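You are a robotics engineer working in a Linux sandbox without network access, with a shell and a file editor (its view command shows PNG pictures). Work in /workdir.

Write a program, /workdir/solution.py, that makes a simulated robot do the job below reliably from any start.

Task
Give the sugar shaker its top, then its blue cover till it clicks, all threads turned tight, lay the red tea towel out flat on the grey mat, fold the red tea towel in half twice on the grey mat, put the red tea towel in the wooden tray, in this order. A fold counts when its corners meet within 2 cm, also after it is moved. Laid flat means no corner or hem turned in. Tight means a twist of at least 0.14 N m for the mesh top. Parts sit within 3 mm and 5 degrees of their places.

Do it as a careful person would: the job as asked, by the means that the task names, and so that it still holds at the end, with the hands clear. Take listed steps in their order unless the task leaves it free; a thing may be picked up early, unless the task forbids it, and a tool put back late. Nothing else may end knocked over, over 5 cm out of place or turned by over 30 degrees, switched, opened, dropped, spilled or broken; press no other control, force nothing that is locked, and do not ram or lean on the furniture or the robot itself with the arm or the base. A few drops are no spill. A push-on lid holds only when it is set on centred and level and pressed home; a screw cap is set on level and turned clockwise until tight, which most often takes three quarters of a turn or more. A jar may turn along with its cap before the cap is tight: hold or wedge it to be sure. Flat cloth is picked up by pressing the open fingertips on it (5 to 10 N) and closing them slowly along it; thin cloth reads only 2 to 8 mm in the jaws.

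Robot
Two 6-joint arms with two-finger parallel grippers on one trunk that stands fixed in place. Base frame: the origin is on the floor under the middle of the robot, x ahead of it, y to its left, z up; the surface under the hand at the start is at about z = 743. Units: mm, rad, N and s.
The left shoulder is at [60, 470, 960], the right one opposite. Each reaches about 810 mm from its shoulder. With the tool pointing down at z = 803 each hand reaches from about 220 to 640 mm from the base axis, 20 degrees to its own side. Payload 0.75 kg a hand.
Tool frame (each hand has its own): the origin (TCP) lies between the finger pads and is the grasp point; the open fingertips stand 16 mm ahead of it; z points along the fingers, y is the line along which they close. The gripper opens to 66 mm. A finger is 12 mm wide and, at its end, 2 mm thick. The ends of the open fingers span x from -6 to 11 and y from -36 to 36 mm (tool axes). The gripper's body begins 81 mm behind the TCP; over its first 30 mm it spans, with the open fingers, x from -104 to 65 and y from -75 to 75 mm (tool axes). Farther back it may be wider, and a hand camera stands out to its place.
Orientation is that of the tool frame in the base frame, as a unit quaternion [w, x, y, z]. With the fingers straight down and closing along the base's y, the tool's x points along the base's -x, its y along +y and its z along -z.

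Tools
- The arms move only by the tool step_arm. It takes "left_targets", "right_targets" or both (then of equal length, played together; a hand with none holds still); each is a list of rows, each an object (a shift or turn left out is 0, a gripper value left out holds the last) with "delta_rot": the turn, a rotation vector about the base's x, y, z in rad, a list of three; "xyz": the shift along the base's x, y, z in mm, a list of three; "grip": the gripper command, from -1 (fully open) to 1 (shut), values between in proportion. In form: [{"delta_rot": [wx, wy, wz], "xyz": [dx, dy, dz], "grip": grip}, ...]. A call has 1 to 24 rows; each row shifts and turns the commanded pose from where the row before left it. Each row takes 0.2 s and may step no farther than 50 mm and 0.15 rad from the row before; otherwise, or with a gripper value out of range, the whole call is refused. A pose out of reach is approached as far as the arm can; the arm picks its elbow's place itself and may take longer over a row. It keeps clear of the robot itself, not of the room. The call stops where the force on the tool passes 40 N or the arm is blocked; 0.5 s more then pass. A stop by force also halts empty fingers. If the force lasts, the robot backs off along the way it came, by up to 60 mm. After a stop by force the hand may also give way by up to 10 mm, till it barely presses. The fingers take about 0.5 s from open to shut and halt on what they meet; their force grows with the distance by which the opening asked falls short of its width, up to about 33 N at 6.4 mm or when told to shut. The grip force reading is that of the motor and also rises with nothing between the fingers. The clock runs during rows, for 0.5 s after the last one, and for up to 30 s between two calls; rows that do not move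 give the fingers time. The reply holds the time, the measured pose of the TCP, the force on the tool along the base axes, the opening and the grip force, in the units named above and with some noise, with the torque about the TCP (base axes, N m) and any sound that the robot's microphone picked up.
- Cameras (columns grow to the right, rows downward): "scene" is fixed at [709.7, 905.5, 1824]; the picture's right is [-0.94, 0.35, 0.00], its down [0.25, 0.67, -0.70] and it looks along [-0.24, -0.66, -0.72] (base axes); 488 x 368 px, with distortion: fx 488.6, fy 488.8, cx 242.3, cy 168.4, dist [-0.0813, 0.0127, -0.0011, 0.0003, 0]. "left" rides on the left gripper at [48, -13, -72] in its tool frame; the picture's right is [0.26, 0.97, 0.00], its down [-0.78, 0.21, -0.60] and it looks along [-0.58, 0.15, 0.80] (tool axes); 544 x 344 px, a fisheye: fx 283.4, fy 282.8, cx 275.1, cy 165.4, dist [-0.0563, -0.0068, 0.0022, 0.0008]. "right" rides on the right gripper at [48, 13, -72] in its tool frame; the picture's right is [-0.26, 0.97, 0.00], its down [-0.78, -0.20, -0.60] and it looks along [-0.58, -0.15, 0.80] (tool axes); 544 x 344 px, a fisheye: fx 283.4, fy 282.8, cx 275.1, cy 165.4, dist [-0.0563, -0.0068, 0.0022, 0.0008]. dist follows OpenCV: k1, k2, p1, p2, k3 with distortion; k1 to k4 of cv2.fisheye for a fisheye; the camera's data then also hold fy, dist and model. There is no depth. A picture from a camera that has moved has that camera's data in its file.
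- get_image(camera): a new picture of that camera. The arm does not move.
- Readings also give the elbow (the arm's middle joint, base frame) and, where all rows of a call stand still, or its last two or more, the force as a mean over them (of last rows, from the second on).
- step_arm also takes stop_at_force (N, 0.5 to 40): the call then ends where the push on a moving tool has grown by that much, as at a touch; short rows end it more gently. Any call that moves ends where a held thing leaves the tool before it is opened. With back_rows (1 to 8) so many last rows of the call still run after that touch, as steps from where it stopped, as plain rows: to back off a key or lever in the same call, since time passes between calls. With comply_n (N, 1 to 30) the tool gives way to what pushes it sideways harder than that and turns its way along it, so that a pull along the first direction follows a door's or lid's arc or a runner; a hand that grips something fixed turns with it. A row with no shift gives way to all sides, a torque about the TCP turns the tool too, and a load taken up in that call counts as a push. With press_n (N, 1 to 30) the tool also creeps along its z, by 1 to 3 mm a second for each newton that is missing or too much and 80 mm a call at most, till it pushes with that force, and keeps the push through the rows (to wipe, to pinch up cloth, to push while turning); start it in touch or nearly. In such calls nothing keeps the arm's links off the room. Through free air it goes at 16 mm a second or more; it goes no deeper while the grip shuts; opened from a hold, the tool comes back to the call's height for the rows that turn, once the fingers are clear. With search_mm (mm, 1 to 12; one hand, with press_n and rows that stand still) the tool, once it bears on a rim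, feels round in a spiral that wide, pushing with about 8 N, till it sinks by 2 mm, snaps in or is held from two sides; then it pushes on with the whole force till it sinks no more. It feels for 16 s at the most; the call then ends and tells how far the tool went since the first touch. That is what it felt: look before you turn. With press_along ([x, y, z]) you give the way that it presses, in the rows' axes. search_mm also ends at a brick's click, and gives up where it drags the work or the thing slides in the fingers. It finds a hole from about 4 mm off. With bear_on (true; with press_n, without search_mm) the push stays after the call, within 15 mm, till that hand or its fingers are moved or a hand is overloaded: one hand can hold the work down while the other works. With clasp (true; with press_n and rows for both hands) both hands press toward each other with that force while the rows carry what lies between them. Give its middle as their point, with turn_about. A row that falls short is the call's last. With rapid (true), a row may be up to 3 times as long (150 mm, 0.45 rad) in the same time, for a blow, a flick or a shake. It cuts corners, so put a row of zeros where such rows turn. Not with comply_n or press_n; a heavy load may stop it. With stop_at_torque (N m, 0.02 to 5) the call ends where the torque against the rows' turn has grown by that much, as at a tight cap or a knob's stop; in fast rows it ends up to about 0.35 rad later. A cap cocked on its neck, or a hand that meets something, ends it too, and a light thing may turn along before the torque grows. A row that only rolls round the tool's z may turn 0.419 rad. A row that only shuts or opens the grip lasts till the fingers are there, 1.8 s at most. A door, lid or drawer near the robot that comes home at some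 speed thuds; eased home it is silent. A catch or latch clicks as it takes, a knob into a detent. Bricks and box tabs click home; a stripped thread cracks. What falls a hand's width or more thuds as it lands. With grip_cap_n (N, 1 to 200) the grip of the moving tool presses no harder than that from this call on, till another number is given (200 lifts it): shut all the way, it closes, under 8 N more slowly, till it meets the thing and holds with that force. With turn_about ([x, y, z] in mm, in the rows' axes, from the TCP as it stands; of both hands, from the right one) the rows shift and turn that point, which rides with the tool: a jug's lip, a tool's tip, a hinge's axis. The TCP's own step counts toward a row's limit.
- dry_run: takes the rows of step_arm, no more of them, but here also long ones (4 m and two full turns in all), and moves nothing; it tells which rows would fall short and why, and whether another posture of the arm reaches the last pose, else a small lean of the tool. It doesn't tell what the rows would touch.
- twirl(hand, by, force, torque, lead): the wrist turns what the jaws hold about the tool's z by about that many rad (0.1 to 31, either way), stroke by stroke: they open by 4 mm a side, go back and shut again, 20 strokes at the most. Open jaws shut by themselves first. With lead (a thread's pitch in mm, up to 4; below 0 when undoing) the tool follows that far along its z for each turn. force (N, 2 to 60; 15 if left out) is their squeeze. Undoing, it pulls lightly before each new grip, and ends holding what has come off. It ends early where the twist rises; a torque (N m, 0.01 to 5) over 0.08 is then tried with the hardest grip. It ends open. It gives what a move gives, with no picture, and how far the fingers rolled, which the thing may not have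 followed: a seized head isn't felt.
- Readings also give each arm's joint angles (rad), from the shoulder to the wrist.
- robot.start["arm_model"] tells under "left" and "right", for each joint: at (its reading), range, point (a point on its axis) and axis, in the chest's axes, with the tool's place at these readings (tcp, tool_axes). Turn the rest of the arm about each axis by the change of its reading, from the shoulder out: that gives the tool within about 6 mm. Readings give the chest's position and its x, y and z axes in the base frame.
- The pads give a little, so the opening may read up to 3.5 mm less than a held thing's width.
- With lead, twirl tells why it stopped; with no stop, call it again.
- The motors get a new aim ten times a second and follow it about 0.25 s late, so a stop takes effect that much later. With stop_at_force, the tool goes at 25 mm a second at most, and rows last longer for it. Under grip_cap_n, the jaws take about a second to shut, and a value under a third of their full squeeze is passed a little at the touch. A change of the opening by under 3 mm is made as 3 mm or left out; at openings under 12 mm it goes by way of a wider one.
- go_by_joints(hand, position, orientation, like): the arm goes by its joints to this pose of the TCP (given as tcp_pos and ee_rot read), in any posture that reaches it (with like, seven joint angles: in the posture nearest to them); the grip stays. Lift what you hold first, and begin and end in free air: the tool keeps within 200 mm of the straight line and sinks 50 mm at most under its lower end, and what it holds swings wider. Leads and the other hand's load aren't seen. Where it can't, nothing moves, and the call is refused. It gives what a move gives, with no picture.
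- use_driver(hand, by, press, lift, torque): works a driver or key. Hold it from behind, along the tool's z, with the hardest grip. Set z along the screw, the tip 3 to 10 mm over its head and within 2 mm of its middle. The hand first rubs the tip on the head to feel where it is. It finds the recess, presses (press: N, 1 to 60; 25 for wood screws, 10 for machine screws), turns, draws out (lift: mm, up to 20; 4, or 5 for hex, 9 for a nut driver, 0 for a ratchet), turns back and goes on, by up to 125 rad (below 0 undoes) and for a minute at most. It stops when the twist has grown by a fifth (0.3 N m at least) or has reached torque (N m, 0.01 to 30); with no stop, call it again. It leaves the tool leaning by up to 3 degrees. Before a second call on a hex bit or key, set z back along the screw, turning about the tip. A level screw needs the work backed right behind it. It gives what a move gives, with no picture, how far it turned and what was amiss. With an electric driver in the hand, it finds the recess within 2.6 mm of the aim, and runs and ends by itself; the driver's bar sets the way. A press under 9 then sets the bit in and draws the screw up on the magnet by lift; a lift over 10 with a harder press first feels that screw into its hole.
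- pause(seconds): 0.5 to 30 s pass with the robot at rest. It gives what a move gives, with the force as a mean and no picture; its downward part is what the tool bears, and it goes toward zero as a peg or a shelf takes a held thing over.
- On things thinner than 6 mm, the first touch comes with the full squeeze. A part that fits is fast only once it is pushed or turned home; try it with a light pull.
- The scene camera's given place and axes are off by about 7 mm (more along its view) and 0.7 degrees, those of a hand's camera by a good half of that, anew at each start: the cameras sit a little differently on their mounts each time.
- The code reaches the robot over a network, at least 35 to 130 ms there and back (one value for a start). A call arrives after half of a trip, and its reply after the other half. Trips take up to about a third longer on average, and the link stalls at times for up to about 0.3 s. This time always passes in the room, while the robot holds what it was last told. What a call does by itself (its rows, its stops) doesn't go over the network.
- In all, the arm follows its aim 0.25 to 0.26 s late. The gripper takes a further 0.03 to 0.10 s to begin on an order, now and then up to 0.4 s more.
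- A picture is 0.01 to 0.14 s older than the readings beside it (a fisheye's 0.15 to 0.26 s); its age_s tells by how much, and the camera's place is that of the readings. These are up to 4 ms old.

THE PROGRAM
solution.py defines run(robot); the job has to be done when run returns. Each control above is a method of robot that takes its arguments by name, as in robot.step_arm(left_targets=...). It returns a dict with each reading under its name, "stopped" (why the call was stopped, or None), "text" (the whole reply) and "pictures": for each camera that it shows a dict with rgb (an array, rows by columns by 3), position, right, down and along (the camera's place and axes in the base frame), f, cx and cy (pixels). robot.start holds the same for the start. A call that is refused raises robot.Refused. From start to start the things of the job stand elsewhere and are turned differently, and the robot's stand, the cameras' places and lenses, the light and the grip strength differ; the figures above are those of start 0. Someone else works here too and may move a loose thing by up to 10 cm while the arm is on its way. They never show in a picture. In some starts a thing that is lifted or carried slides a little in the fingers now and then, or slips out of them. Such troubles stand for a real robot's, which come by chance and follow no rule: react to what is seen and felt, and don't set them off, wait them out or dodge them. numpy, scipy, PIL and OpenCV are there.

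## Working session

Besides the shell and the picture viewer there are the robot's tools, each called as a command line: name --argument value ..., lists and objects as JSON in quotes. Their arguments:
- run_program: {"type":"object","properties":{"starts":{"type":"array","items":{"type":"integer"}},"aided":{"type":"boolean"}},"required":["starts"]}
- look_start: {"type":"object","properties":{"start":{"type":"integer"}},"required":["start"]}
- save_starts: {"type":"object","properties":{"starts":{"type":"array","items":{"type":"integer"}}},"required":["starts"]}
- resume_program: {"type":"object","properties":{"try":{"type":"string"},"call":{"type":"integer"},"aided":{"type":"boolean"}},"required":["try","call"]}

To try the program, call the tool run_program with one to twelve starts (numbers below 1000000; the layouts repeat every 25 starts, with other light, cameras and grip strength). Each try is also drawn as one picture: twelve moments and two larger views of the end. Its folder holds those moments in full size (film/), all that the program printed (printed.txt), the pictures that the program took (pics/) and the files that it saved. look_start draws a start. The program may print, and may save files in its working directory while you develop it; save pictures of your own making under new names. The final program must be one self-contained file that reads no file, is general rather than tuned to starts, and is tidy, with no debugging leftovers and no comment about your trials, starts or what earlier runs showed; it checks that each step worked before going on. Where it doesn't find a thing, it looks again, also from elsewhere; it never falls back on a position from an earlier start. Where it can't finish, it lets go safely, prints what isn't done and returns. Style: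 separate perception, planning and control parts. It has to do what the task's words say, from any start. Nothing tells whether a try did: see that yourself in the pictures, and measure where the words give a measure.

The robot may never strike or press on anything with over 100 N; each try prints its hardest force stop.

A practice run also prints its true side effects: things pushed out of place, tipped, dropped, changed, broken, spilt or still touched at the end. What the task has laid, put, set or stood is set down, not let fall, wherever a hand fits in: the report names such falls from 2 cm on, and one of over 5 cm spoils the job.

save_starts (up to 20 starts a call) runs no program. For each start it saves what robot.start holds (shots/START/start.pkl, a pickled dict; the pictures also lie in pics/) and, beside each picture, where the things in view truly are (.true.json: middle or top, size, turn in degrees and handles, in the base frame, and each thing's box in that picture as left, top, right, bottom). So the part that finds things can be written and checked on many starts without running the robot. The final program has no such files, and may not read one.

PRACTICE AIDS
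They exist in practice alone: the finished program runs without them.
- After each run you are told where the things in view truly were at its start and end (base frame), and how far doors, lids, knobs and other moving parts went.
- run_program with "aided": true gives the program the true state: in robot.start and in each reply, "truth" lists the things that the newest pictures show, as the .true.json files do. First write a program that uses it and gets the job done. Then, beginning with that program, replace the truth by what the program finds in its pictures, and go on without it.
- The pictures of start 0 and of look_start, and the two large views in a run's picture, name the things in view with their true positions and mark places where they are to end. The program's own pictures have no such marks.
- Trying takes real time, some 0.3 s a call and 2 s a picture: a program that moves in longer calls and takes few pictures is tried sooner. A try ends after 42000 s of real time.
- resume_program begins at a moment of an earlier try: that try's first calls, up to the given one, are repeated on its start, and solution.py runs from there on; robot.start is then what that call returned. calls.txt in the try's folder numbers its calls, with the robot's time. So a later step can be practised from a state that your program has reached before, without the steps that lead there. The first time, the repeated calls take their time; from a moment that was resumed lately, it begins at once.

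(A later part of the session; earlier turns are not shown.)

```bash
cd /workdir && ls runs | tail -8 && wc -l src/*.py && cat src/74_fold.py
```

```text
114_start285
114_start286
115_start254
116_start280
117_start280
118_start280
119_start280
120_start280
   162 src/00_head.py
   272 src/10_camera.py
   230 src/20_cloth_vision.py
   159 src/30_part_vision.py
   241 src/50_control.py
   108 src/60_setup.py
   429 src/65_shaker.py
   120 src/68_cloth.py
   406 src/70_spread.py
   223 src/74_fold.py
    21 src/90_run.py
  2371 total


# ======================================================================================
# Planning: folding the towel and putting it away
# ======================================================================================

HALF_SIZE = np.array([202.0, 280.0])
PACKET_SIZE = np.array([136.0, 203.0])
HAND_CLEARANCE = 15.0
STEEPEST_LEAN = 0.68
TWO_LAYERS = 3.0
WIDEST_STACK = 15.5
HIGHEST_LUMP = 4.5

# A fold: the size of the cloth before it, the opening of its pinches, and the base's y and the way along which its crease
# is laid down. The way has places ahead of the flat towel's middle, heights and tilts; the hems come down at a flat angle,
# so that they trail.
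Fold = collections.namedtuple("Fold", "size opening near far y way")
FIRST_FOLD = Fold(TOWEL_SIZE, 46.0, (14, 2), (-12, 4), -55.0, ((-205, 215, -0.2), (-185, 195, -0.2), (-140, 178, -0.1), (-80, 145, 0),
                                            (-20, 92, 0), (30, 38, 0), (50, 18, 0), (68, 8, 0)))
SECOND_FOLD = Fold(HALF_SIZE, 50.0, (18, 3), (-11, 3), -30.0, ((-228, 155, -0.3), (-225, 60, -0.3), (-150, 40, -0.3), (-80, 25, -0.3), (12, 10, -0.3)))

# How a crease is hung up: shares of the way to where it is to hang, and of its height there.
HOIST = ((0.0, 0.35), (0.17, 0.85), (0.55, 1.03), (0.85, 1.03), (1.0, 1.0))

# The way of the packet's folded corner in the tray's frame, as legs of places and courses (degrees); the packet trails
# behind it and so turns along the tray.
SLED = (((65, 150, 70, -82), (68, -30, 70, -88)),
        ((52, -97, 70, -100), (0, -113, 62, -118), (-37, -93, 48, -134), (-56, -68, 25, -142)))
SLED_END = (-66, -56, 8, -146)


def tilted(azimuth, tilt, lean=0.0):
    """A tool's axes that close across the azimuth, lean toward it and are tilted to its left."""
    return turn(tilt * level_direction(azimuth)) @ tool_pose(np.zeros(3), azimuth, lean)[:3, :3]


def gripping(arm, tip, azimuth, tilt=0.0, least_lean=0.0):
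    """The tilted pose with the fingertips at a point that leans no more than the reach asks."""
    for lean in np.arange(least_lean, 1.2, 0.05):
        pose = tip_pose(tip, tilted(azimuth, tilt, lean))
        if arm.reaches(pose) and arm.reaches(shifted(pose, 20 * UP)):
            return pose
    raise Failure("the towel lies out of reach")


def hand_gap(one, two):
    """How much room is left between two hands in these poses."""
    centres, radii = HAND_BALLS[:, :3], HAND_BALLS[:, 3]
    return np.min(length(carry(one, centres)[:, None] - carry(two, centres)) - radii[:, None] - radii)


def midline_poses(rig, corners, far_hand, fold):
    """Pinches at the middles of the near and the far edge that lean as little as reach and room ask, or None."""
    near, far = (at_height((corners[end, "left"].tip + corners[end, "right"].tip) / 2, MAT_Z + 2) for end in (-1, 1))
    way, poses = unit(far - near), {}
    axes = np.array([way, SIDE[far_hand] * np.cross(UP, way)])
    for hand, tip in ((far_hand, far + fold.far @ axes), (other(far_hand), near + fold.near @ axes)):
        leaning = (tip_pose(tip, tilted(heading(way), 0.0, lean)) for lean in np.arange(0.0, STEEPEST_LEAN, 0.05))
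        poses[hand] = next((pose for pose in leaning if all(hand_gap(pose, taken) > HAND_CLEARANCE for taken in poses.values())
                            and rig.arms[hand].reaches(pose)), None)
        if poses[hand] is None:
            return None
    return poses


def draw_within_reach(rig, corners, far_hand, size):
    """Slides the towel nearer and turns its far edge toward the hand that is to take it; gives its corners."""
    place = fit_rectangle(corners, size)[0]
    goal = frame([towel_place(rig)[0, 3] - 28, SIDE[far_hand] * FOLDING_Y, MAT_Z], turn(0.3 * SIDE[far_hand] * UP))
    spots = {hand: [-0.15 * size[0], 0.4 * SIDE[hand] * size[1], 3.0] for hand in HANDS}
    points = {hand: carry(place, spot) for hand, spot in spots.items()}
    touch_down(rig, {hand: arm.leaned(points[hand], upright(arm, points[hand])) for hand, arm in rig.arms.items()},
               0.0, STRETCH_FORCE)
    slide_fingers(rig, {hand: carry(goal, spots[hand]) - points[hand] for hand in HANDS}, 0.0, 0.0, STRETCH_FORCE)
    return survey_corners(rig, goal, size).corners()


def fold_in_half(rig, corners, far_hand, fold):
    """Hangs the towel up by its midline, turns it square to the robot and lays it down doubled; gives the crease's frame."""
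    poses = (midline_poses(rig, corners, far_hand, fold)
             or midline_poses(rig, draw_within_reach(rig, corners, far_hand, fold.size), far_hand, fold))
    if poses is None:
        raise Failure("the towel lies out of reach")
    rig.move({hand: shifted(pose, 130 * UP + SIDE[hand] * 90 * LEFT) for hand, pose in poses.items()})
    if fold.size is HALF_SIZE:
        near_hand = other(far_hand)
        if not (pinch_evenly(rig, {near_hand: poses[near_hand]}, FULL_OPENING) and rig.arms[near_hand].opening > TWO_LAYERS
                and pinch_evenly(rig, {far_hand: poses[far_hand]}, fold.opening)):
            raise Failure("the fingers did not get both layers of the towel")
    elif not pinch_evenly(rig, poses, fold.opening):
        raise Failure("the fingers closed without the towel")
    place, (left, right) = towel_place(rig), (carry(poses[hand], TIP) for hand in HANDS)
    midline = frame((left + right) / 2, turn((heading(left - right) - np.pi / 2) * UP))
    holds = {hand: inverse(midline) @ pose for hand, pose in poses.items()}
    righted = {**holds, far_hand: tip_pose(carry(holds[far_hand], TIP), tilted(SIDE[far_hand] * np.pi / 2, 0.0))}

    def crease(x, height, tilt):
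        return frame([place[0, 3] + x, fold.y, MAT_Z + height], place[:3, :3] @ turn(-tilt * LEFT))

    def station(line, share=1.0):
        held = {hand: line @ blend(holds[hand], righted[hand], share) for hand in HANDS}
        return {hand: rig.arms[hand].leaned(carry(pose, TIP), pose) for hand, pose in held.items()}

    def hoisted(share, rise):
        line = blend(midline, crease(*fold.way[0]), share)
        return station(frame(at_height(line[:3, 3], MAT_Z + rise * fold.way[0][1]), line[:3, :3]), share)

    carry_cloth(rig, through(*[hoisted(*shares) for shares in HOIST]), HANDS, speed=120.0, rest=4)
    carry_cloth(rig, through(*[station(crease(*point)) for point in fold.way[1:-1]]), HANDS, speed=100.0)
    laid = crease(*fold.way[-1])
    rig.settle(station(laid), speed=80.0, tolerance=3.0)
    press_through(rig, dict.fromkeys(HANDS, [{"grip": grip_for(opening)} for opening in (16.0, 28.0, 40.0)]), None)
    rig.move(station(shifted(laid, 70 * UP)), speed=80.0, rest=2)
    rig.move({hand: tool_pose([380.0, SIDE[hand] * 260.0, 900.0], -SIDE[hand] * 0.6) for hand in HANDS}, grip=OPEN)
    return crease(fold.way[-1][0], 0.0, 0.0)


def stack_gap(cloth, corner, z, phase):
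    tips = stacked_tips(cloth, corner, z, phase)
    return length(tips[:, None] - tips).max()


def inspect_half(rig, crease, phases):
    """Checks the once folded towel, whose crease is its far edge; gives its corners."""
    cloth = survey_corners(rig, crease @ frame([-85.0, 0.0, 0.0]), HALF_SIZE)
    corners = cloth.corners()
    gaps = [stack_gap(cloth, corners[-1, hand], MAT_Z + 4, phases[hand]) for hand in HANDS]
    if fit_rectangle(corners, HALF_SIZE)[1] > 25:
        raise Failure("the first fold did not come out square")
    return corners


def inspect_packet(rig, place, phase, highest_lump):
    """The twice folded towel's corners, from the folded one to the stack of the free ones at the frame's near left."""
    whole = survey(rig, place, {"right": (0, 60)}, {"right": (0, -60)})
    corners = sorted(whole.corners().values(), key=lambda corner: corner.tip @ place[:2, :2] @ (PACKET_SIZE * [-1, 1]))
    tips, stack = np.array([corner.tip for corner in corners]), corners[-1]
    if np.any(np.abs(np.sort(length(tips[:3] - stack.tip)) - [*PACKET_SIZE, length(PACKET_SIZE)]) > [30, 30, 55]):
        raise Failure("the folded towel does not lie square")
    z = place[2, 3] + 7
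    cloth = ClothMap(look_down(rig, {nearest_hand(rig, stack.tip): stack.tip + 28 * stack.inward}, 170.0, 0.0, 0.1), z)
    free = stacked_tips(cloth, cloth.corner(stack.tip, stack.inward), z + 2, phase)
    if length(free[:, None] - free).max() > WIDEST_STACK:
        raise Failure("the folded towel's corners do not meet")
    if lump_height(whole.cameras + cloth.cameras, tips, place[2, 3]) > highest_lump:
        raise Failure("the folded towel bulges as over a corner that is turned in")
    retire(rig, ["left"])
    return tips


def find_tray(rig, hint=None):
    """The tray's frame, from close by."""
    hand = "right"
    tray = spot_tray([rig.look("scene")], 5.0) if hint is None else hint
    targets = [] if tray is None else [tray[:3, 3]]
    for target in targets + [np.array([x, -450.0, TABLE_Z]) for x in (420.0, 600.0)]:
        for _ in range(3):
            tray = spot_tray(look_twice(rig, hand, target, 330.0), 3.0)
            if tray is None:
                break
            if length((tray[:3, 3] - target)[:2]) < 45:
                return tray
            target = tray[:3, 3]
    raise Failure("the wooden tray was not found")


def shovel_corner(rig, arm, tip, inward):
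    """Pushes one finger under a folded corner and clamps all its layers on that finger."""
    hand, shares = arm.hand, np.linspace(0, 1, 11)
    openings, poses = 44.0 - 40.0 * shares, []
    for share, opening in zip(shares, openings):
        pose = gripping(arm, at_height(tip, MAT_Z + 1) + (37 * share - 5) * inward, heading(inward) - np.pi / 2, 0.2 + 0.3 * share ** 2)
        poses.append(shifted(pose, opening / 2 * pose[:3, 1]))
    rig.move({hand: shifted(poses[0], 50 * UP)}, grip=grip_for(openings[0]))
    rig.settle({hand: shifted(poses[0], 14 * UP)}, tolerance=2.0, speed=120.0)
    rig.move({hand: poses[0]}, speed=60.0)
    rig.hold_still([hand], [None] * 3, press_n=6.0, press_along=DOWN)
    rows = [{"xyz": (after - before)[:3, 3].tolist(), "delta_rot": turn_vector(after[:3, :3] @ before[:3, :3].T).tolist(),
             "grip": grip_for(opening)} for before, after, opening in zip(poses, poses[1:], openings[1:])]
    press_through(rig, {hand: rows + [{"xyz": [0.0, 0.0, 0.0], "grip": SHUT}] * 2}, 6.0)
    rig.hold_still([hand], [None, None])


def put_in_tray(rig, tips):
    """Takes the packet by its folded corner and draws it over the tray's rim; gives the tray's frame."""
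    arm, tray = rig.arms["right"], find_tray(rig)
    shovel_corner(rig, arm, tips[0], level_direction(heading(tips[-1] - tips[0])))
    if not holds_cloth(arm):
        raise Failure("the fingers did not get the corner of the folded towel")

    def station(x, y, height, course):
        return {arm.hand: arm.leaned(carry(tray, [x, y, height]), tilted(heading(tray[:3, 0]) + np.radians(course + 90), 0.5))}

    carry_cloth(rig, {arm.hand: shifted(arm.pose, 40 * UP - 20 * LEFT)}, [arm.hand], speed=110.0)
    for leg in SLED:
        carry_cloth(rig, through(*[station(*point) for point in leg]), [arm.hand], speed=110.0)
    rig.settle(station(*SLED_END), tolerance=3.0, speed=50.0)
    outward = tray[:3, :3] @ level_direction(np.radians(SLED_END[3]))
    rig.move({arm.hand: shifted(arm.pose, 8 * UP + 4 * outward)}, speed=15.0, grip=grip_for(36.0), rest=1)
    rig.move({arm.hand: [arm.leaned(arm.tip + shift, arm.pose) for shift in (8 * UP + 12 * outward, 80 * UP + 25 * outward)]},
             speed=80.0)
    return tray


def check_tray(rig, tray, phase):
    """Looks whether the packet lies square and within the tray's rim."""
    tray = find_tray(rig, tray)
    tips = inspect_packet(rig, tray @ frame(np.zeros(3), turn(-np.pi / 2 * UP)), phase, 2 * HIGHEST_LUMP)
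    tips = (tips - tray[:2, 3]) @ tray[:2, :2]
    if np.any(np.abs(tips) > TRAY_SIZE / 2 + 18) or length(tips.mean(0)) > 58:
        raise Failure("the folded towel does not lie within the tray")


def fold_and_store(rig):
    cloth = spread_towel(rig)
    corners, far_hand = cloth.corners(), nearest_hand(rig, cloth.centre)
    phases = {hand: plaid_phase(cloth, corners[SIDE[hand] * SIDE[far_hand], far_hand], MAT_Z + 2)[0] for hand in HANDS}
    corners = inspect_half(rig, fold_in_half(rig, corners, far_hand, FIRST_FOLD), phases)
    crease = fold_in_half(rig, corners, "right", SECOND_FOLD)
    retire(rig, ["left"])
    tips = inspect_packet(rig, crease @ frame([-55.0, 0.0, 0.0]), phases["right"], HIGHEST_LUMP)
    check_tray(rig, put_in_tray(rig, tips), phases["right"])
```

```bash
cd /workdir && cat src/68_cloth.py && cat src/90_run.py
```

```text
# ======================================================================================
# Planning: handling cloth
# ======================================================================================

PINCH_FORCE = 7.0
GATHER_FORCE = 10.0
PITCH_PER_NEWTON = 0.0013
PITCH_LEVER = 250.0
FIRM_GRIP = 14.0
RIDGE_WIDTH = 13.0
THINNEST_GRIP, THICKEST_GRIP = 0.05, 25.0
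DOWN = [0.0, 0.0, -1.0]
STILL = {"xyz": [0.0, 0.0, 0.0]}


def holds_cloth(arm):
    return THINNEST_GRIP < arm.opening < THICKEST_GRIP


def through(*stations):
    return {hand: [station[hand] for station in stations] for hand in stations[0]}


def pinch_pose(arm, point, closing):
    """Both fingertips on the table round a point, closing along a heading; None if out of reach."""
    azimuth = min(closing + np.pi / 2, closing - np.pi / 2, key=lambda angle: abs(wrap(angle - arm.bearing(point))))
    for lean in np.arange(0.0, 0.85, 0.05):
        pose = tip_pose(at_height(point, MAT_Z + 2), tool_pose(np.zeros(3), azimuth, lean))
        if arm.reaches(pose) and arm.reaches(shifted(pose, 50 * UP)):
            return pose
    return None


def pinch_inside(cloth, arm, opening):
    """The pinch nearest to the middle of the towel that has both fingertips well on the cloth."""
    closing = arm.bearing(cloth.centre) + np.pi / 2
    offsets = np.mgrid[-90:91:3.0, -90:91:3.0].reshape(2, -1).T
    pads = np.array(list(itertools.product((-opening / 2, 0, opening / 2), (-4, 4))))
    depth = cloth.depth(cloth.centre + offsets[:, None] + pads @ turn(closing * UP)[:2, :2].T).min(1)
    return pinch_pose(arm, cloth.centre + offsets[np.argmin(length(offsets) + 5 * np.clip(12 - depth, 0, None))], closing)


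def press_through(rig, rows, force):
    """Plays rows while pressing down, and goes on where cloth that shifts between the closing fingers ends a call."""
    options = {} if force is None else {"press_n": force, "press_along": DOWN}
    while all(rows.values()):
        stop = re.search(r"row (\d+).*left the tool", rig.send(rows, **options)["stopped"] or "")
        if stop is None:
            break
        rows = {hand: part[max(int(stop[1]), 1):] for hand, part in rows.items()}


def slide_fingers(rig, shifts, start, end, force, count=10):
    """Changes the opening slowly while the fingertips press down and each hand makes its shift."""
    openings = np.linspace(start, end, count + 1)[1:]
    press_through(rig, {hand: [{"xyz": (shift / count + 0.001 * UP).tolist(), "grip": grip_for(opening)} for opening in openings]
                        + [{"xyz": [0.0, 0.0, 0.0]}] * 2 for hand, shift in shifts.items()}, force)


def aiming_row(arm, pose, pitch):
    """The row that takes a pressing tool to a pose, less the pitch by which its arm gives way outward."""
    outward = level_direction(arm.bearing(arm.tip))
    return {"xyz": at_height(pose[:3, 3] - arm.position - PITCH_LEVER * pitch * outward, 0.001).tolist(),
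            "delta_rot": (turn_vector(pose[:3, :3] @ arm.pose[:3, :3].T) - pitch * np.cross(outward, UP)).tolist()}


def touch_down(rig, poses, opening, force):
    """Sets the fingertips on the cloth and presses."""
    rig.move({hand: shifted(pose, 50 * UP) for hand, pose in poses.items()}, grip=grip_for(opening))
    rig.settle({hand: shifted(pose, 15 * UP) for hand, pose in poses.items()}, tolerance=2.5, speed=120.0)
    rig.move(poses, speed=60.0)
    press_through(rig, {hand: [aiming_row(rig.arms[hand], pose, force * PITCH_PER_NEWTON), STILL, STILL]
                        for hand, pose in poses.items()}, force)


def tighten(rig, hands, opening):
    """Makes closed fingers grip firmly; lets go again unless all hands hold cloth."""
    for arm in [rig.arms[hand] for hand in hands] * 2:
        if arm.squeeze < FIRM_GRIP:
            rig.hold_still([arm.hand], [grip_for(arm.opening + 4), SHUT, None])
    held = all(holds_cloth(rig.arms[hand]) for hand in hands)
    if not held:
        let_go(rig, hands, opening)
    return held


def pinch(rig, poses, opening, shifts=None):
    """Presses the open fingertips on the cloth and closes them slowly along it; tells whether all hands hold it."""
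    if any(pose is None for pose in poses.values()):
        return False
    touch_down(rig, poses, opening, PINCH_FORCE)
    slide_fingers(rig, shifts or dict.fromkeys(poses, np.zeros(3)), opening, 0.0, PINCH_FORCE)
    return tighten(rig, list(poses), opening)


def pinch_evenly(rig, poses, opening):
    """A pinch with the arms at rest, so that both fingers bear alike and gather all layers from both sides."""
    touch_down(rig, poses, opening, GATHER_FORCE)
    slide_fingers(rig, dict.fromkeys(poses, np.zeros(3)), opening, RIDGE_WIDTH, None, 9)
    rig.hold_still(list(poses), [SHUT, None])
    return tighten(rig, list(poses), opening)


def carry_cloth(rig, goals, holding, speed=170.0, **options):
    """A move that fails if one of the holding hands loses the towel."""
    stopped = rig.move(goals, speed=speed, **options)["stopped"]
    if not all(holds_cloth(rig.arms[hand]) for hand in holding):
        raise Failure("the towel slipped out of the fingers")
    if stopped:
        rig.move({hand: goal[-1] if isinstance(goal, list) else goal for hand, goal in goals.items()}, speed=speed)


def lifted(rig, hands, height):
    return {hand: rig.arms[hand].leaned(rig.arms[hand].tip + height * UP, rig.arms[hand].pose) for hand in hands}


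def let_go(rig, hands, opening):
    rig.hold_still(hands, [grip_for(opening)])
    rig.move(lifted(rig, hands, 80.0), speed=120.0)


# ======================================================================================
# The job
# ======================================================================================

def run(robot):
    rig = Rig(robot)
    steps = [("get ready", lambda: persist(rig, lambda count: calibrate(rig), 2)),
             ("give the sugar shaker its top and its cover", lambda: assemble_shaker(rig)),
             ("lay out and fold the red tea towel and put it in the tray",
              lambda: persist(rig, lambda count: fold_and_store(rig), 16, put_towel_down))]
    try:
        while steps:
            steps[0][1]()
            del steps[0]
        retire(rig, HANDS)
    except Failure as failure:
        print("Stopped:", failure)
    for name, _ in steps:
        print("Not done:", name)
```

```bash
cd /workdir && cat dev/src_v15/74_fold.py && cat dev/hooks2.py && cat dev/n19.py && cat dev/variant
```

```text
# ======================================================================================
# Planning: folding the towel and putting it away
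# ======================================================================================

PACKET_SIZE = np.array([136.0, 203.0])
HEM_INSET = 13.0
CREASE_DEPTH = 22.0
SWING_LEAN = 0.5
WIDEST_STACK = 15.5
HIGHEST_LUMP = 4.5
FAINTEST_CREASE = 0.26

# The first fold, as legs of places ahead of the towel's middle, heights, and tilts of the left and the right hand; the hems
# come down at a flat angle, so that they trail.
DRAPE = (((10, 165, 0, 0), (135, 155, 0.45, 0.3)),
         ((122, 129, 0.4, 0.25), (60, 110, 0.15, 0), (5, 82, 0, 0), (-35, 50, 0.2, 0), (-80, 18, 0.4, 0)))
DRAPE_END = (-100, 8, 0.4, 0)

# The second fold, as legs of angles round the crease's middle (degrees), heights, and reaches beyond its half length.
SWING = (((-90, 60, -3), (-88, 135, -3), (-60, 140, -3), (-25, 130, -3)),
         ((10, 105, -3), (45, 72, 2), (65, 55, 6), (77, 45, 9), (88.5, 32, 12)))
SWING_END = (88.6, 10, 14)

# The way of the packet's folded corner in the tray's frame, as legs of places and courses (degrees); the packet trails
# behind it and so turns along the tray.
SLED = (((-65, 150, 70, -98), (-68, -30, 70, -92)),
        ((-52, -97, 70, -80), (0, -113, 62, -62), (37, -93, 48, -46), (56, -68, 25, -38)))
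SLED_END = (66, -56, 8, -34)


def tilted(azimuth, tilt, lean=0.0):
    """A tool's axes that close across the azimuth, lean toward it and are tilted to its left."""
    return turn(tilt * level_direction(azimuth)) @ tool_pose(np.zeros(3), azimuth, lean)[:3, :3]


def gripping(arm, tip, azimuth, tilt=0.0, least_lean=0.0):
    """The tilted pose with the fingertips at a point that leans no more than the reach asks."""
    for lean in np.arange(least_lean, 1.2, 0.05):
        pose = tip_pose(tip, tilted(azimuth, tilt, lean))
        if arm.reaches(pose) and arm.reaches(shifted(pose, 20 * UP)):
            return pose
    raise Failure("the towel lies out of reach")


def release_crease(rig, hand, outward):
    arm = rig.arms[hand]
    rig.hold_still([hand], [grip_for(arm.opening + 12)])
    rig.move({hand: arm.leaned(arm.tip + 70 * UP + 25 * outward, arm.pose)}, speed=80.0)


def fold_lengthwise(rig, corners):
    """Lifts the flat towel by the middles of its short hems and lays it down doubled; the hands keep hold."""
    place, poses = towel_place(rig), {}
    leans = {"left": 0.0, "right": SWING_LEAN}
    for hand, arm in rig.arms.items():
        far, near = corners[1, hand].tip, corners[-1, hand].tip
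        azimuth = heading(far - near) - np.pi / 2
        middle = at_height((far + near) / 2, MAT_Z + 2) + SIDE[hand] * HEM_INSET * level_direction(azimuth)
        poses[hand] = gripping(arm, middle, azimuth, 0.0, leans[hand])
    rig.move({"right": [shifted(tool_pose(poses["right"][:3, 3], azimuth), 120 * UP) for azimuth in (0.0, -np.pi / 2)]})
    if not pinch(rig, poses, 46.0):
        raise Failure("the fingers closed without the towel")
    span = length(rig.arms["left"].tip - rig.arms["right"].tip)
    shift = np.clip(rig.calibration.mat[1] - 50, -135.0, -20.0) - place[1, 3]

    def station(x, height, *tilts):
        return {hand: gripping(rig.arms[hand], carry(place, [x, shift + SIDE[hand] * span / 2, height]),
                               heading(-place[:3, 1]), tilt, leans[hand]) for hand, tilt in zip(HANDS, tilts)}

    hanging_up, laying = ([station(*point) for point in leg] for leg in DRAPE)
    carry_cloth(rig, through(lifted(rig, HANDS, 58.0), *hanging_up), HANDS, speed=120.0, rest=3)
    carry_cloth(rig, through(*laying), HANDS, speed=100.0)
    rig.settle(station(*DRAPE_END), speed=80.0, tolerance=3.0)


def pin_end(rig, pivot, radius):
    """Holds the strip's left end down by its hem, near its free corners; gives the strip's half length at them."""
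    arm, (across, along) = rig.arms["left"], pivot[:3, :2].T
    expected = carry(pivot, [PACKET_SIZE[0] + 10, radius + HEM_INSET, 0.0])
    cameras = look_down(rig, {arm.hand: expected - 30 * across}, 190.0)
    corner = ClothMap(cameras).corner(expected, -across - along)
    miss = (corner.tip - expected[:2]) @ pivot[:2, :2]
    if not -4.5 < miss[0] < 6 or abs(miss[1]) > 20 or crease_across(cameras[0], corner) > FAINTEST_CREASE:
        raise Failure("the first fold did not come out square")
    pose = gripping(arm, at_height(corner.tip, MAT_Z + 6) - 28 * across - 12 * along, heading(-along) - 0.4, 0.0, 0.7)
    rig.move({arm.hand: shifted(pose, 50 * UP)}, grip=SHUT)
    rig.settle({arm.hand: shifted(pose, 12 * UP)}, tolerance=2.0, speed=100.0)
    rig.move({arm.hand: pose}, speed=50.0)
    rig.hold_still([arm.hand], [None] * 3, press_n=4.0, press_along=DOWN, bear_on=True)
    return radius + miss[1] - 2


def fold_across(rig):
    """Swings the right end of the crease round the crease's middle onto its left end; gives the packet's frame."""
    arm = rig.arms["right"]
    start, goal = (at_height(rig.arms[hand].tip, MAT_Z) for hand in ("right", "left"))
    pivot = frame((start + goal) / 2, turn((heading(goal - start) - np.pi / 2) * UP))
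    pivot = shifted(pivot, -CREASE_DEPTH * pivot[:3, 0])
    radius = length(goal - start) / 2
    release_crease(rig, "left", -pivot[:3, 0])
    radii = [radius, pin_end(rig, pivot, radius)]

    def station(angle, height, beyond):
        azimuth = heading(pivot[:3, 0]) + np.radians(angle)
        side, reach = np.clip(-(angle + 40) / 45, -1, 1), np.interp(angle, (0, 75), radii) + beyond
        tip = (pivot[:3, 3] + np.sqrt(reach ** 2 - height ** 2) * level_direction(azimuth)
               + side * CREASE_DEPTH * level_direction(azimuth + np.pi / 2) + height * UP)
        return {arm.hand: gripping(arm, tip, azimuth, -0.4 * np.clip(angle / 60, 0, 1), SWING_LEAN)}

    for leg in SWING:
        carry_cloth(rig, through(*[station(*point) for point in leg]), [arm.hand], speed=110.0)
    pin = rig.arms["left"].pose
    rig.move({"left": [shifted(pin, up * UP + left * LEFT) for up, left in ((5, 0), (15, 15), (50, 70))]}, speed=100.0)
    rig.settle(station(*SWING_END), tolerance=2.0, speed=50.0)
    release_crease(rig, arm.hand, -pivot[:3, 0])
    retire(rig, ["left"])
    return pivot @ frame([*PACKET_SIZE / 2, 0.0])


def inspect_packet(rig, place, phase, highest_lump=HIGHEST_LUMP):
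    """The twice folded towel's corners, from the folded one to the stack of the free ones at the frame's far left."""
    whole = survey(rig, place, {"right": (0, 60)}, {"right": (0, -60)})
    corners = sorted(whole.corners().values(), key=lambda corner: corner.tip @ place[:2, :2] @ PACKET_SIZE)
    tips, stack = np.array([corner.tip for corner in corners]), corners[-1]
    if np.any(np.abs(np.sort(length(tips[:3] - stack.tip)) - [*PACKET_SIZE, length(PACKET_SIZE)]) > [30, 30, 55]):
        raise Failure("the folded towel does not lie square")
    z = place[2, 3] + 7
    cloth = ClothMap(look_down(rig, {nearest_hand(rig, stack.tip): stack.tip + 28 * stack.inward}, 170.0, 0.0, 0.1), z)
    free = stacked_tips(cloth, cloth.corner(stack.tip, stack.inward), z + 2, phase)
    if length(free[:, None] - free).max() > WIDEST_STACK:
        raise Failure("the folded towel's corners do not meet")
    if lump_height(whole.cameras + cloth.cameras, tips, place[2, 3]) > highest_lump:
        raise Failure("the folded towel bulges as over a corner that is turned in")
    retire(rig, ["left"])
    return tips


def find_tray(rig, hint=None):
    """The tray's frame, from close by."""
    hand = "right"
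    tray = spot_tray([rig.look("scene")], 5.0) if hint is None else hint
    targets = [] if tray is None else [tray[:3, 3]]
    for target in targets + [np.array([x, -450.0, TABLE_Z]) for x in (420.0, 600.0)]:
        for _ in range(3):
            tray = spot_tray(look_twice(rig, hand, target, 330.0), 3.0)
            if tray is None:
                break
            if length((tray[:3, 3] - target)[:2]) < 45:
                return tray
            target = tray[:3, 3]
    raise Failure("the wooden tray was not found")


def shovel_corner(rig, arm, tip, inward):
    """Pushes one finger under a folded corner and clamps all its layers on that finger."""
    hand, shares = arm.hand, np.linspace(0, 1, 11)
    openings, poses = 44.0 - 40.0 * shares, []
    for share, opening in zip(shares, openings):
        pose = gripping(arm, at_height(tip, MAT_Z + 1) + (37 * share - 5) * inward, heading(inward) - np.pi / 2, 0.2 + 0.3 * share ** 2)
        poses.append(shifted(pose, opening / 2 * pose[:3, 1]))
    rig.move({hand: shifted(poses[0], 50 * UP)}, grip=grip_for(openings[0]))
    rig.settle({hand: shifted(poses[0], 14 * UP)}, tolerance=2.0, speed=120.0)
    rig.move({hand: poses[0]}, speed=60.0)
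    rig.hold_still([hand], [None] * 3, press_n=6.0, press_along=DOWN)
    rows = [{"xyz": (after - before)[:3, 3].tolist(), "delta_rot": turn_vector(after[:3, :3] @ before[:3, :3].T).tolist(),
             "grip": grip_for(opening)} for before, after, opening in zip(poses, poses[1:], openings[1:])]
    press_through(rig, {hand: rows + [{"xyz": [0.0, 0.0, 0.0], "grip": SHUT}] * 2}, 6.0)
    rig.hold_still([hand], [None, None])


def put_in_tray(rig, tips):
    """Takes the packet by its folded corner and draws it over the tray's rim; gives the tray's frame."""
    arm, tray = rig.arms["right"], find_tray(rig)
    shovel_corner(rig, arm, tips[0], level_direction(heading(tips[-1] - tips[0])))
    if not holds_cloth(arm):
        raise Failure("the fingers did not get the corner of the folded towel")

    def station(x, y, height, course):
        return {arm.hand: arm.leaned(carry(tray, [x, y, height]), tilted(heading(tray[:3, 0]) + np.radians(course + 90), 0.5))}

    carry_cloth(rig, {arm.hand: shifted(arm.pose, 40 * UP - 20 * LEFT)}, [arm.hand], speed=110.0)
    for leg in SLED:
        carry_cloth(rig, through(*[station(*point) for point in leg]), [arm.hand], speed=110.0)
    rig.settle(station(*SLED_END), tolerance=3.0, speed=50.0)
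    outward = tray[:3, :3] @ level_direction(np.radians(SLED_END[3]))
    rig.move({arm.hand: shifted(arm.pose, 8 * UP + 4 * outward)}, speed=15.0, grip=grip_for(36.0), rest=1)
    rig.move({arm.hand: [arm.leaned(arm.tip + shift, arm.pose) for shift in (8 * UP + 12 * outward, 80 * UP + 25 * outward)]},
             speed=80.0)
    return tray


def check_tray(rig, tray, phase):
    """Looks whether the packet lies square and within the tray's rim."""
    tray = find_tray(rig, tray)
    tips = inspect_packet(rig, tray @ frame(np.zeros(3), turn(np.pi / 2 * UP)), phase, 2 * HIGHEST_LUMP)
    tips = (tips - tray[:2, 3]) @ tray[:2, :2]
    if np.any(np.abs(tips) > TRAY_SIZE / 2 + 18) or length(tips.mean(0)) > 58:
        raise Failure("the folded towel does not lie within the tray")


def fold_and_store(rig):
    cloth = spread_towel(rig)
    corners = cloth.corners()
    phase = plaid_phase(cloth, corners[-1, "right"], MAT_Z + 2)[0]
    fold_lengthwise(rig, corners)
    tips = inspect_packet(rig, fold_across(rig), phase)
    check_tray(rig, put_in_tray(rig, tips), phase)
def ctext(c): return [(k.tip.round().astype(int).tolist(), round(float(k.bluntness))) for k in c.values()]
def truth_line():
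    if not STATE['truth']: return ''
    t = thing('red tea towel'); return f"TRUE {cs()} {sides()} top {t['top_z']} open {t['lies_open']} spread {spread4()}"
_corners = ClothMap.corners
def _logged_corners(self):
    c = _corners(self)
    place, miss = fit_rectangle(c, TOWEL_SIZE)
    extra = f"miss {miss:.0f} dent {self.dent(place, TOWEL_SIZE):.0f}" if self.share > 0.7 else ''
    note('>> SURVEY', extra, [round(float(k.bluntness)) for k in c.values()], [x.round().tolist() for x in side_lengths(c)], truth_line()); return c
ClothMap.corners = _logged_corners
hook('flaps', lambda r, cam, *a: f"{ {h: round(float(v), 2) for h, v in r[1].items()} }")
hook('smooth_towel', lambda r, *a: 'FLAT' if r else 'gave up')
hook('shovel_corner', lambda r, rig, *a: (STATE['truth'] and snap(rig, 'shovel', 'right'), f"w{rig.arms['right'].opening} " + truth_line())[1])
hook('find_tray', lambda r, rig, *a: f"{r[:2, 3]} {np.degrees(heading(r[:3, 0])):.0f}" + (f" true {to_cal(np.array(thing('wooden tray')['centre'], float))[:2]} {thing('wooden tray')['yaw'] + 90:.0f}" if STATE['truth'] else ''))
hook('check_tray', lambda *a: 'DONE')
hook('put_towel_down')
_note = Rig.note
def _limited(self, reply):
    if STATE['t'] > LIMIT: raise KeyboardInterrupt('time')
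    return _note(self, reply)
Rig.note = _limited
hook('stacked_tips', lambda r, *a: f"GAP {length(r[:, None] - r).max():.0f} true {spread4() if STATE['truth'] else ''}")

def rel4(rig, tag, *cams):
    if not STATE['truth']: return
    snap(rig, tag, *(cams or ('scene',))); c = corners()[STATE['order']]
    note('>> REL', tag, c[0].round().astype(int).tolist(), (c[1:] - c[0]).round().astype(int).tolist(), 's', spread4(), [(a.opening, round(a.squeeze)) for a in rig.arms.values()])
_fold = fold_in_half
def fold_in_half(rig, c, far_hand, fold):
    if fold is FIRST_FOLD and STATE['truth']:
        n = named_corners(); a, b = ('near', 'far')[::int(-SIDE[far_hand])]
        STATE['order'] = [n[k] for k in ((a, far_hand), (a, other(far_hand)), (b, other(far_hand)), (b, far_hand))]
    if fold is FIRST_FOLD: STATE['folds'] = STATE.get('folds', 0) + 1; vary(); fold = FIRST_FOLD
    rel4(rig, 'before'); r = _fold(rig, c, far_hand, fold); rel4(rig, 'FOLD%d' % (1 if fold is FIRST_FOLD else 2)); return r
def vary(): pass
_even = pinch_evenly
def pinch_evenly(rig, poses, opening):
    STATE['poses'] = poses
    try: r = _even(rig, poses, opening)
    finally: STATE['poses'] = None
    note('>> EVEN', r, *[f"{h} {carry(p, TIP).round()} lean {np.arccos(min(1, -p[2, 2])):.2f}" for h, p in poses.items()]); rel4(rig, 'pinched', 'left'); return r
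_press = press_through
def press_through(rig, rows, force):
    _press(rig, rows, force); poses = STATE.get('poses')
    if poses: note('>> LP', *['%s w%.1f tilt %.3f drift %s' % (h, a.opening, a.pose[2, 1], (a.tip - carry(poses[h], TIP)).round()) for h, a in rig.arms.items() if h in poses])
hook('draw_within_reach'); hook('lump_height', lambda r, *a: round(r, 1))
hook('inspect_half'); hook('inspect_packet'); hook('put_in_tray', lambda r, rig, *a: rel4(rig, 'TRAY', 'right'))

_settle = Rig.settle
def _settled(self, *a, **k):
    r = _settle(self, *a, **k)
    if sys._getframe(1).f_code.co_name == 'fold_in_half': note('>> LAID', '/'.join(str(a.opening) for a in self.arms.values())); rel4(self, 'HELD', 'scene', 'left')
    return r
Rig.settle = _settled
LIMIT = 1e9
WIDEST_STACK = 40; HIGHEST_LUMP = 20; SECOND_FOLD = SECOND_FOLD._replace(near=(float(V[0]), 3))
def half_order():
    c = corners(); left = sorted(np.argsort(-c[:, 1])[:2], key=lambda i: -c[i, 2]); right = sorted(np.argsort(c[:, 1])[:2], key=lambda i: c[i, 2])
    STATE['order'] = left + right
def experiment(robot):
    rig = resumed(robot, '114_start%d' % variant())
    cloth = survey_corners(rig, frame([405, -55, MAT_Z]), HALF_SIZE); c = cloth.corners(); half_order()
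    phase = plaid_phase(cloth, c[-1, 'right'], MAT_Z + 4)[0]
    crease = fold_in_half(rig, c, "right", SECOND_FOLD)
    retire(rig, ["left"])
    tips = inspect_packet(rig, crease @ frame([-55.0, 0.0, 0.0]), phase, 20)
    check_tray(rig, put_in_tray(rig, tips), phase)
18
```

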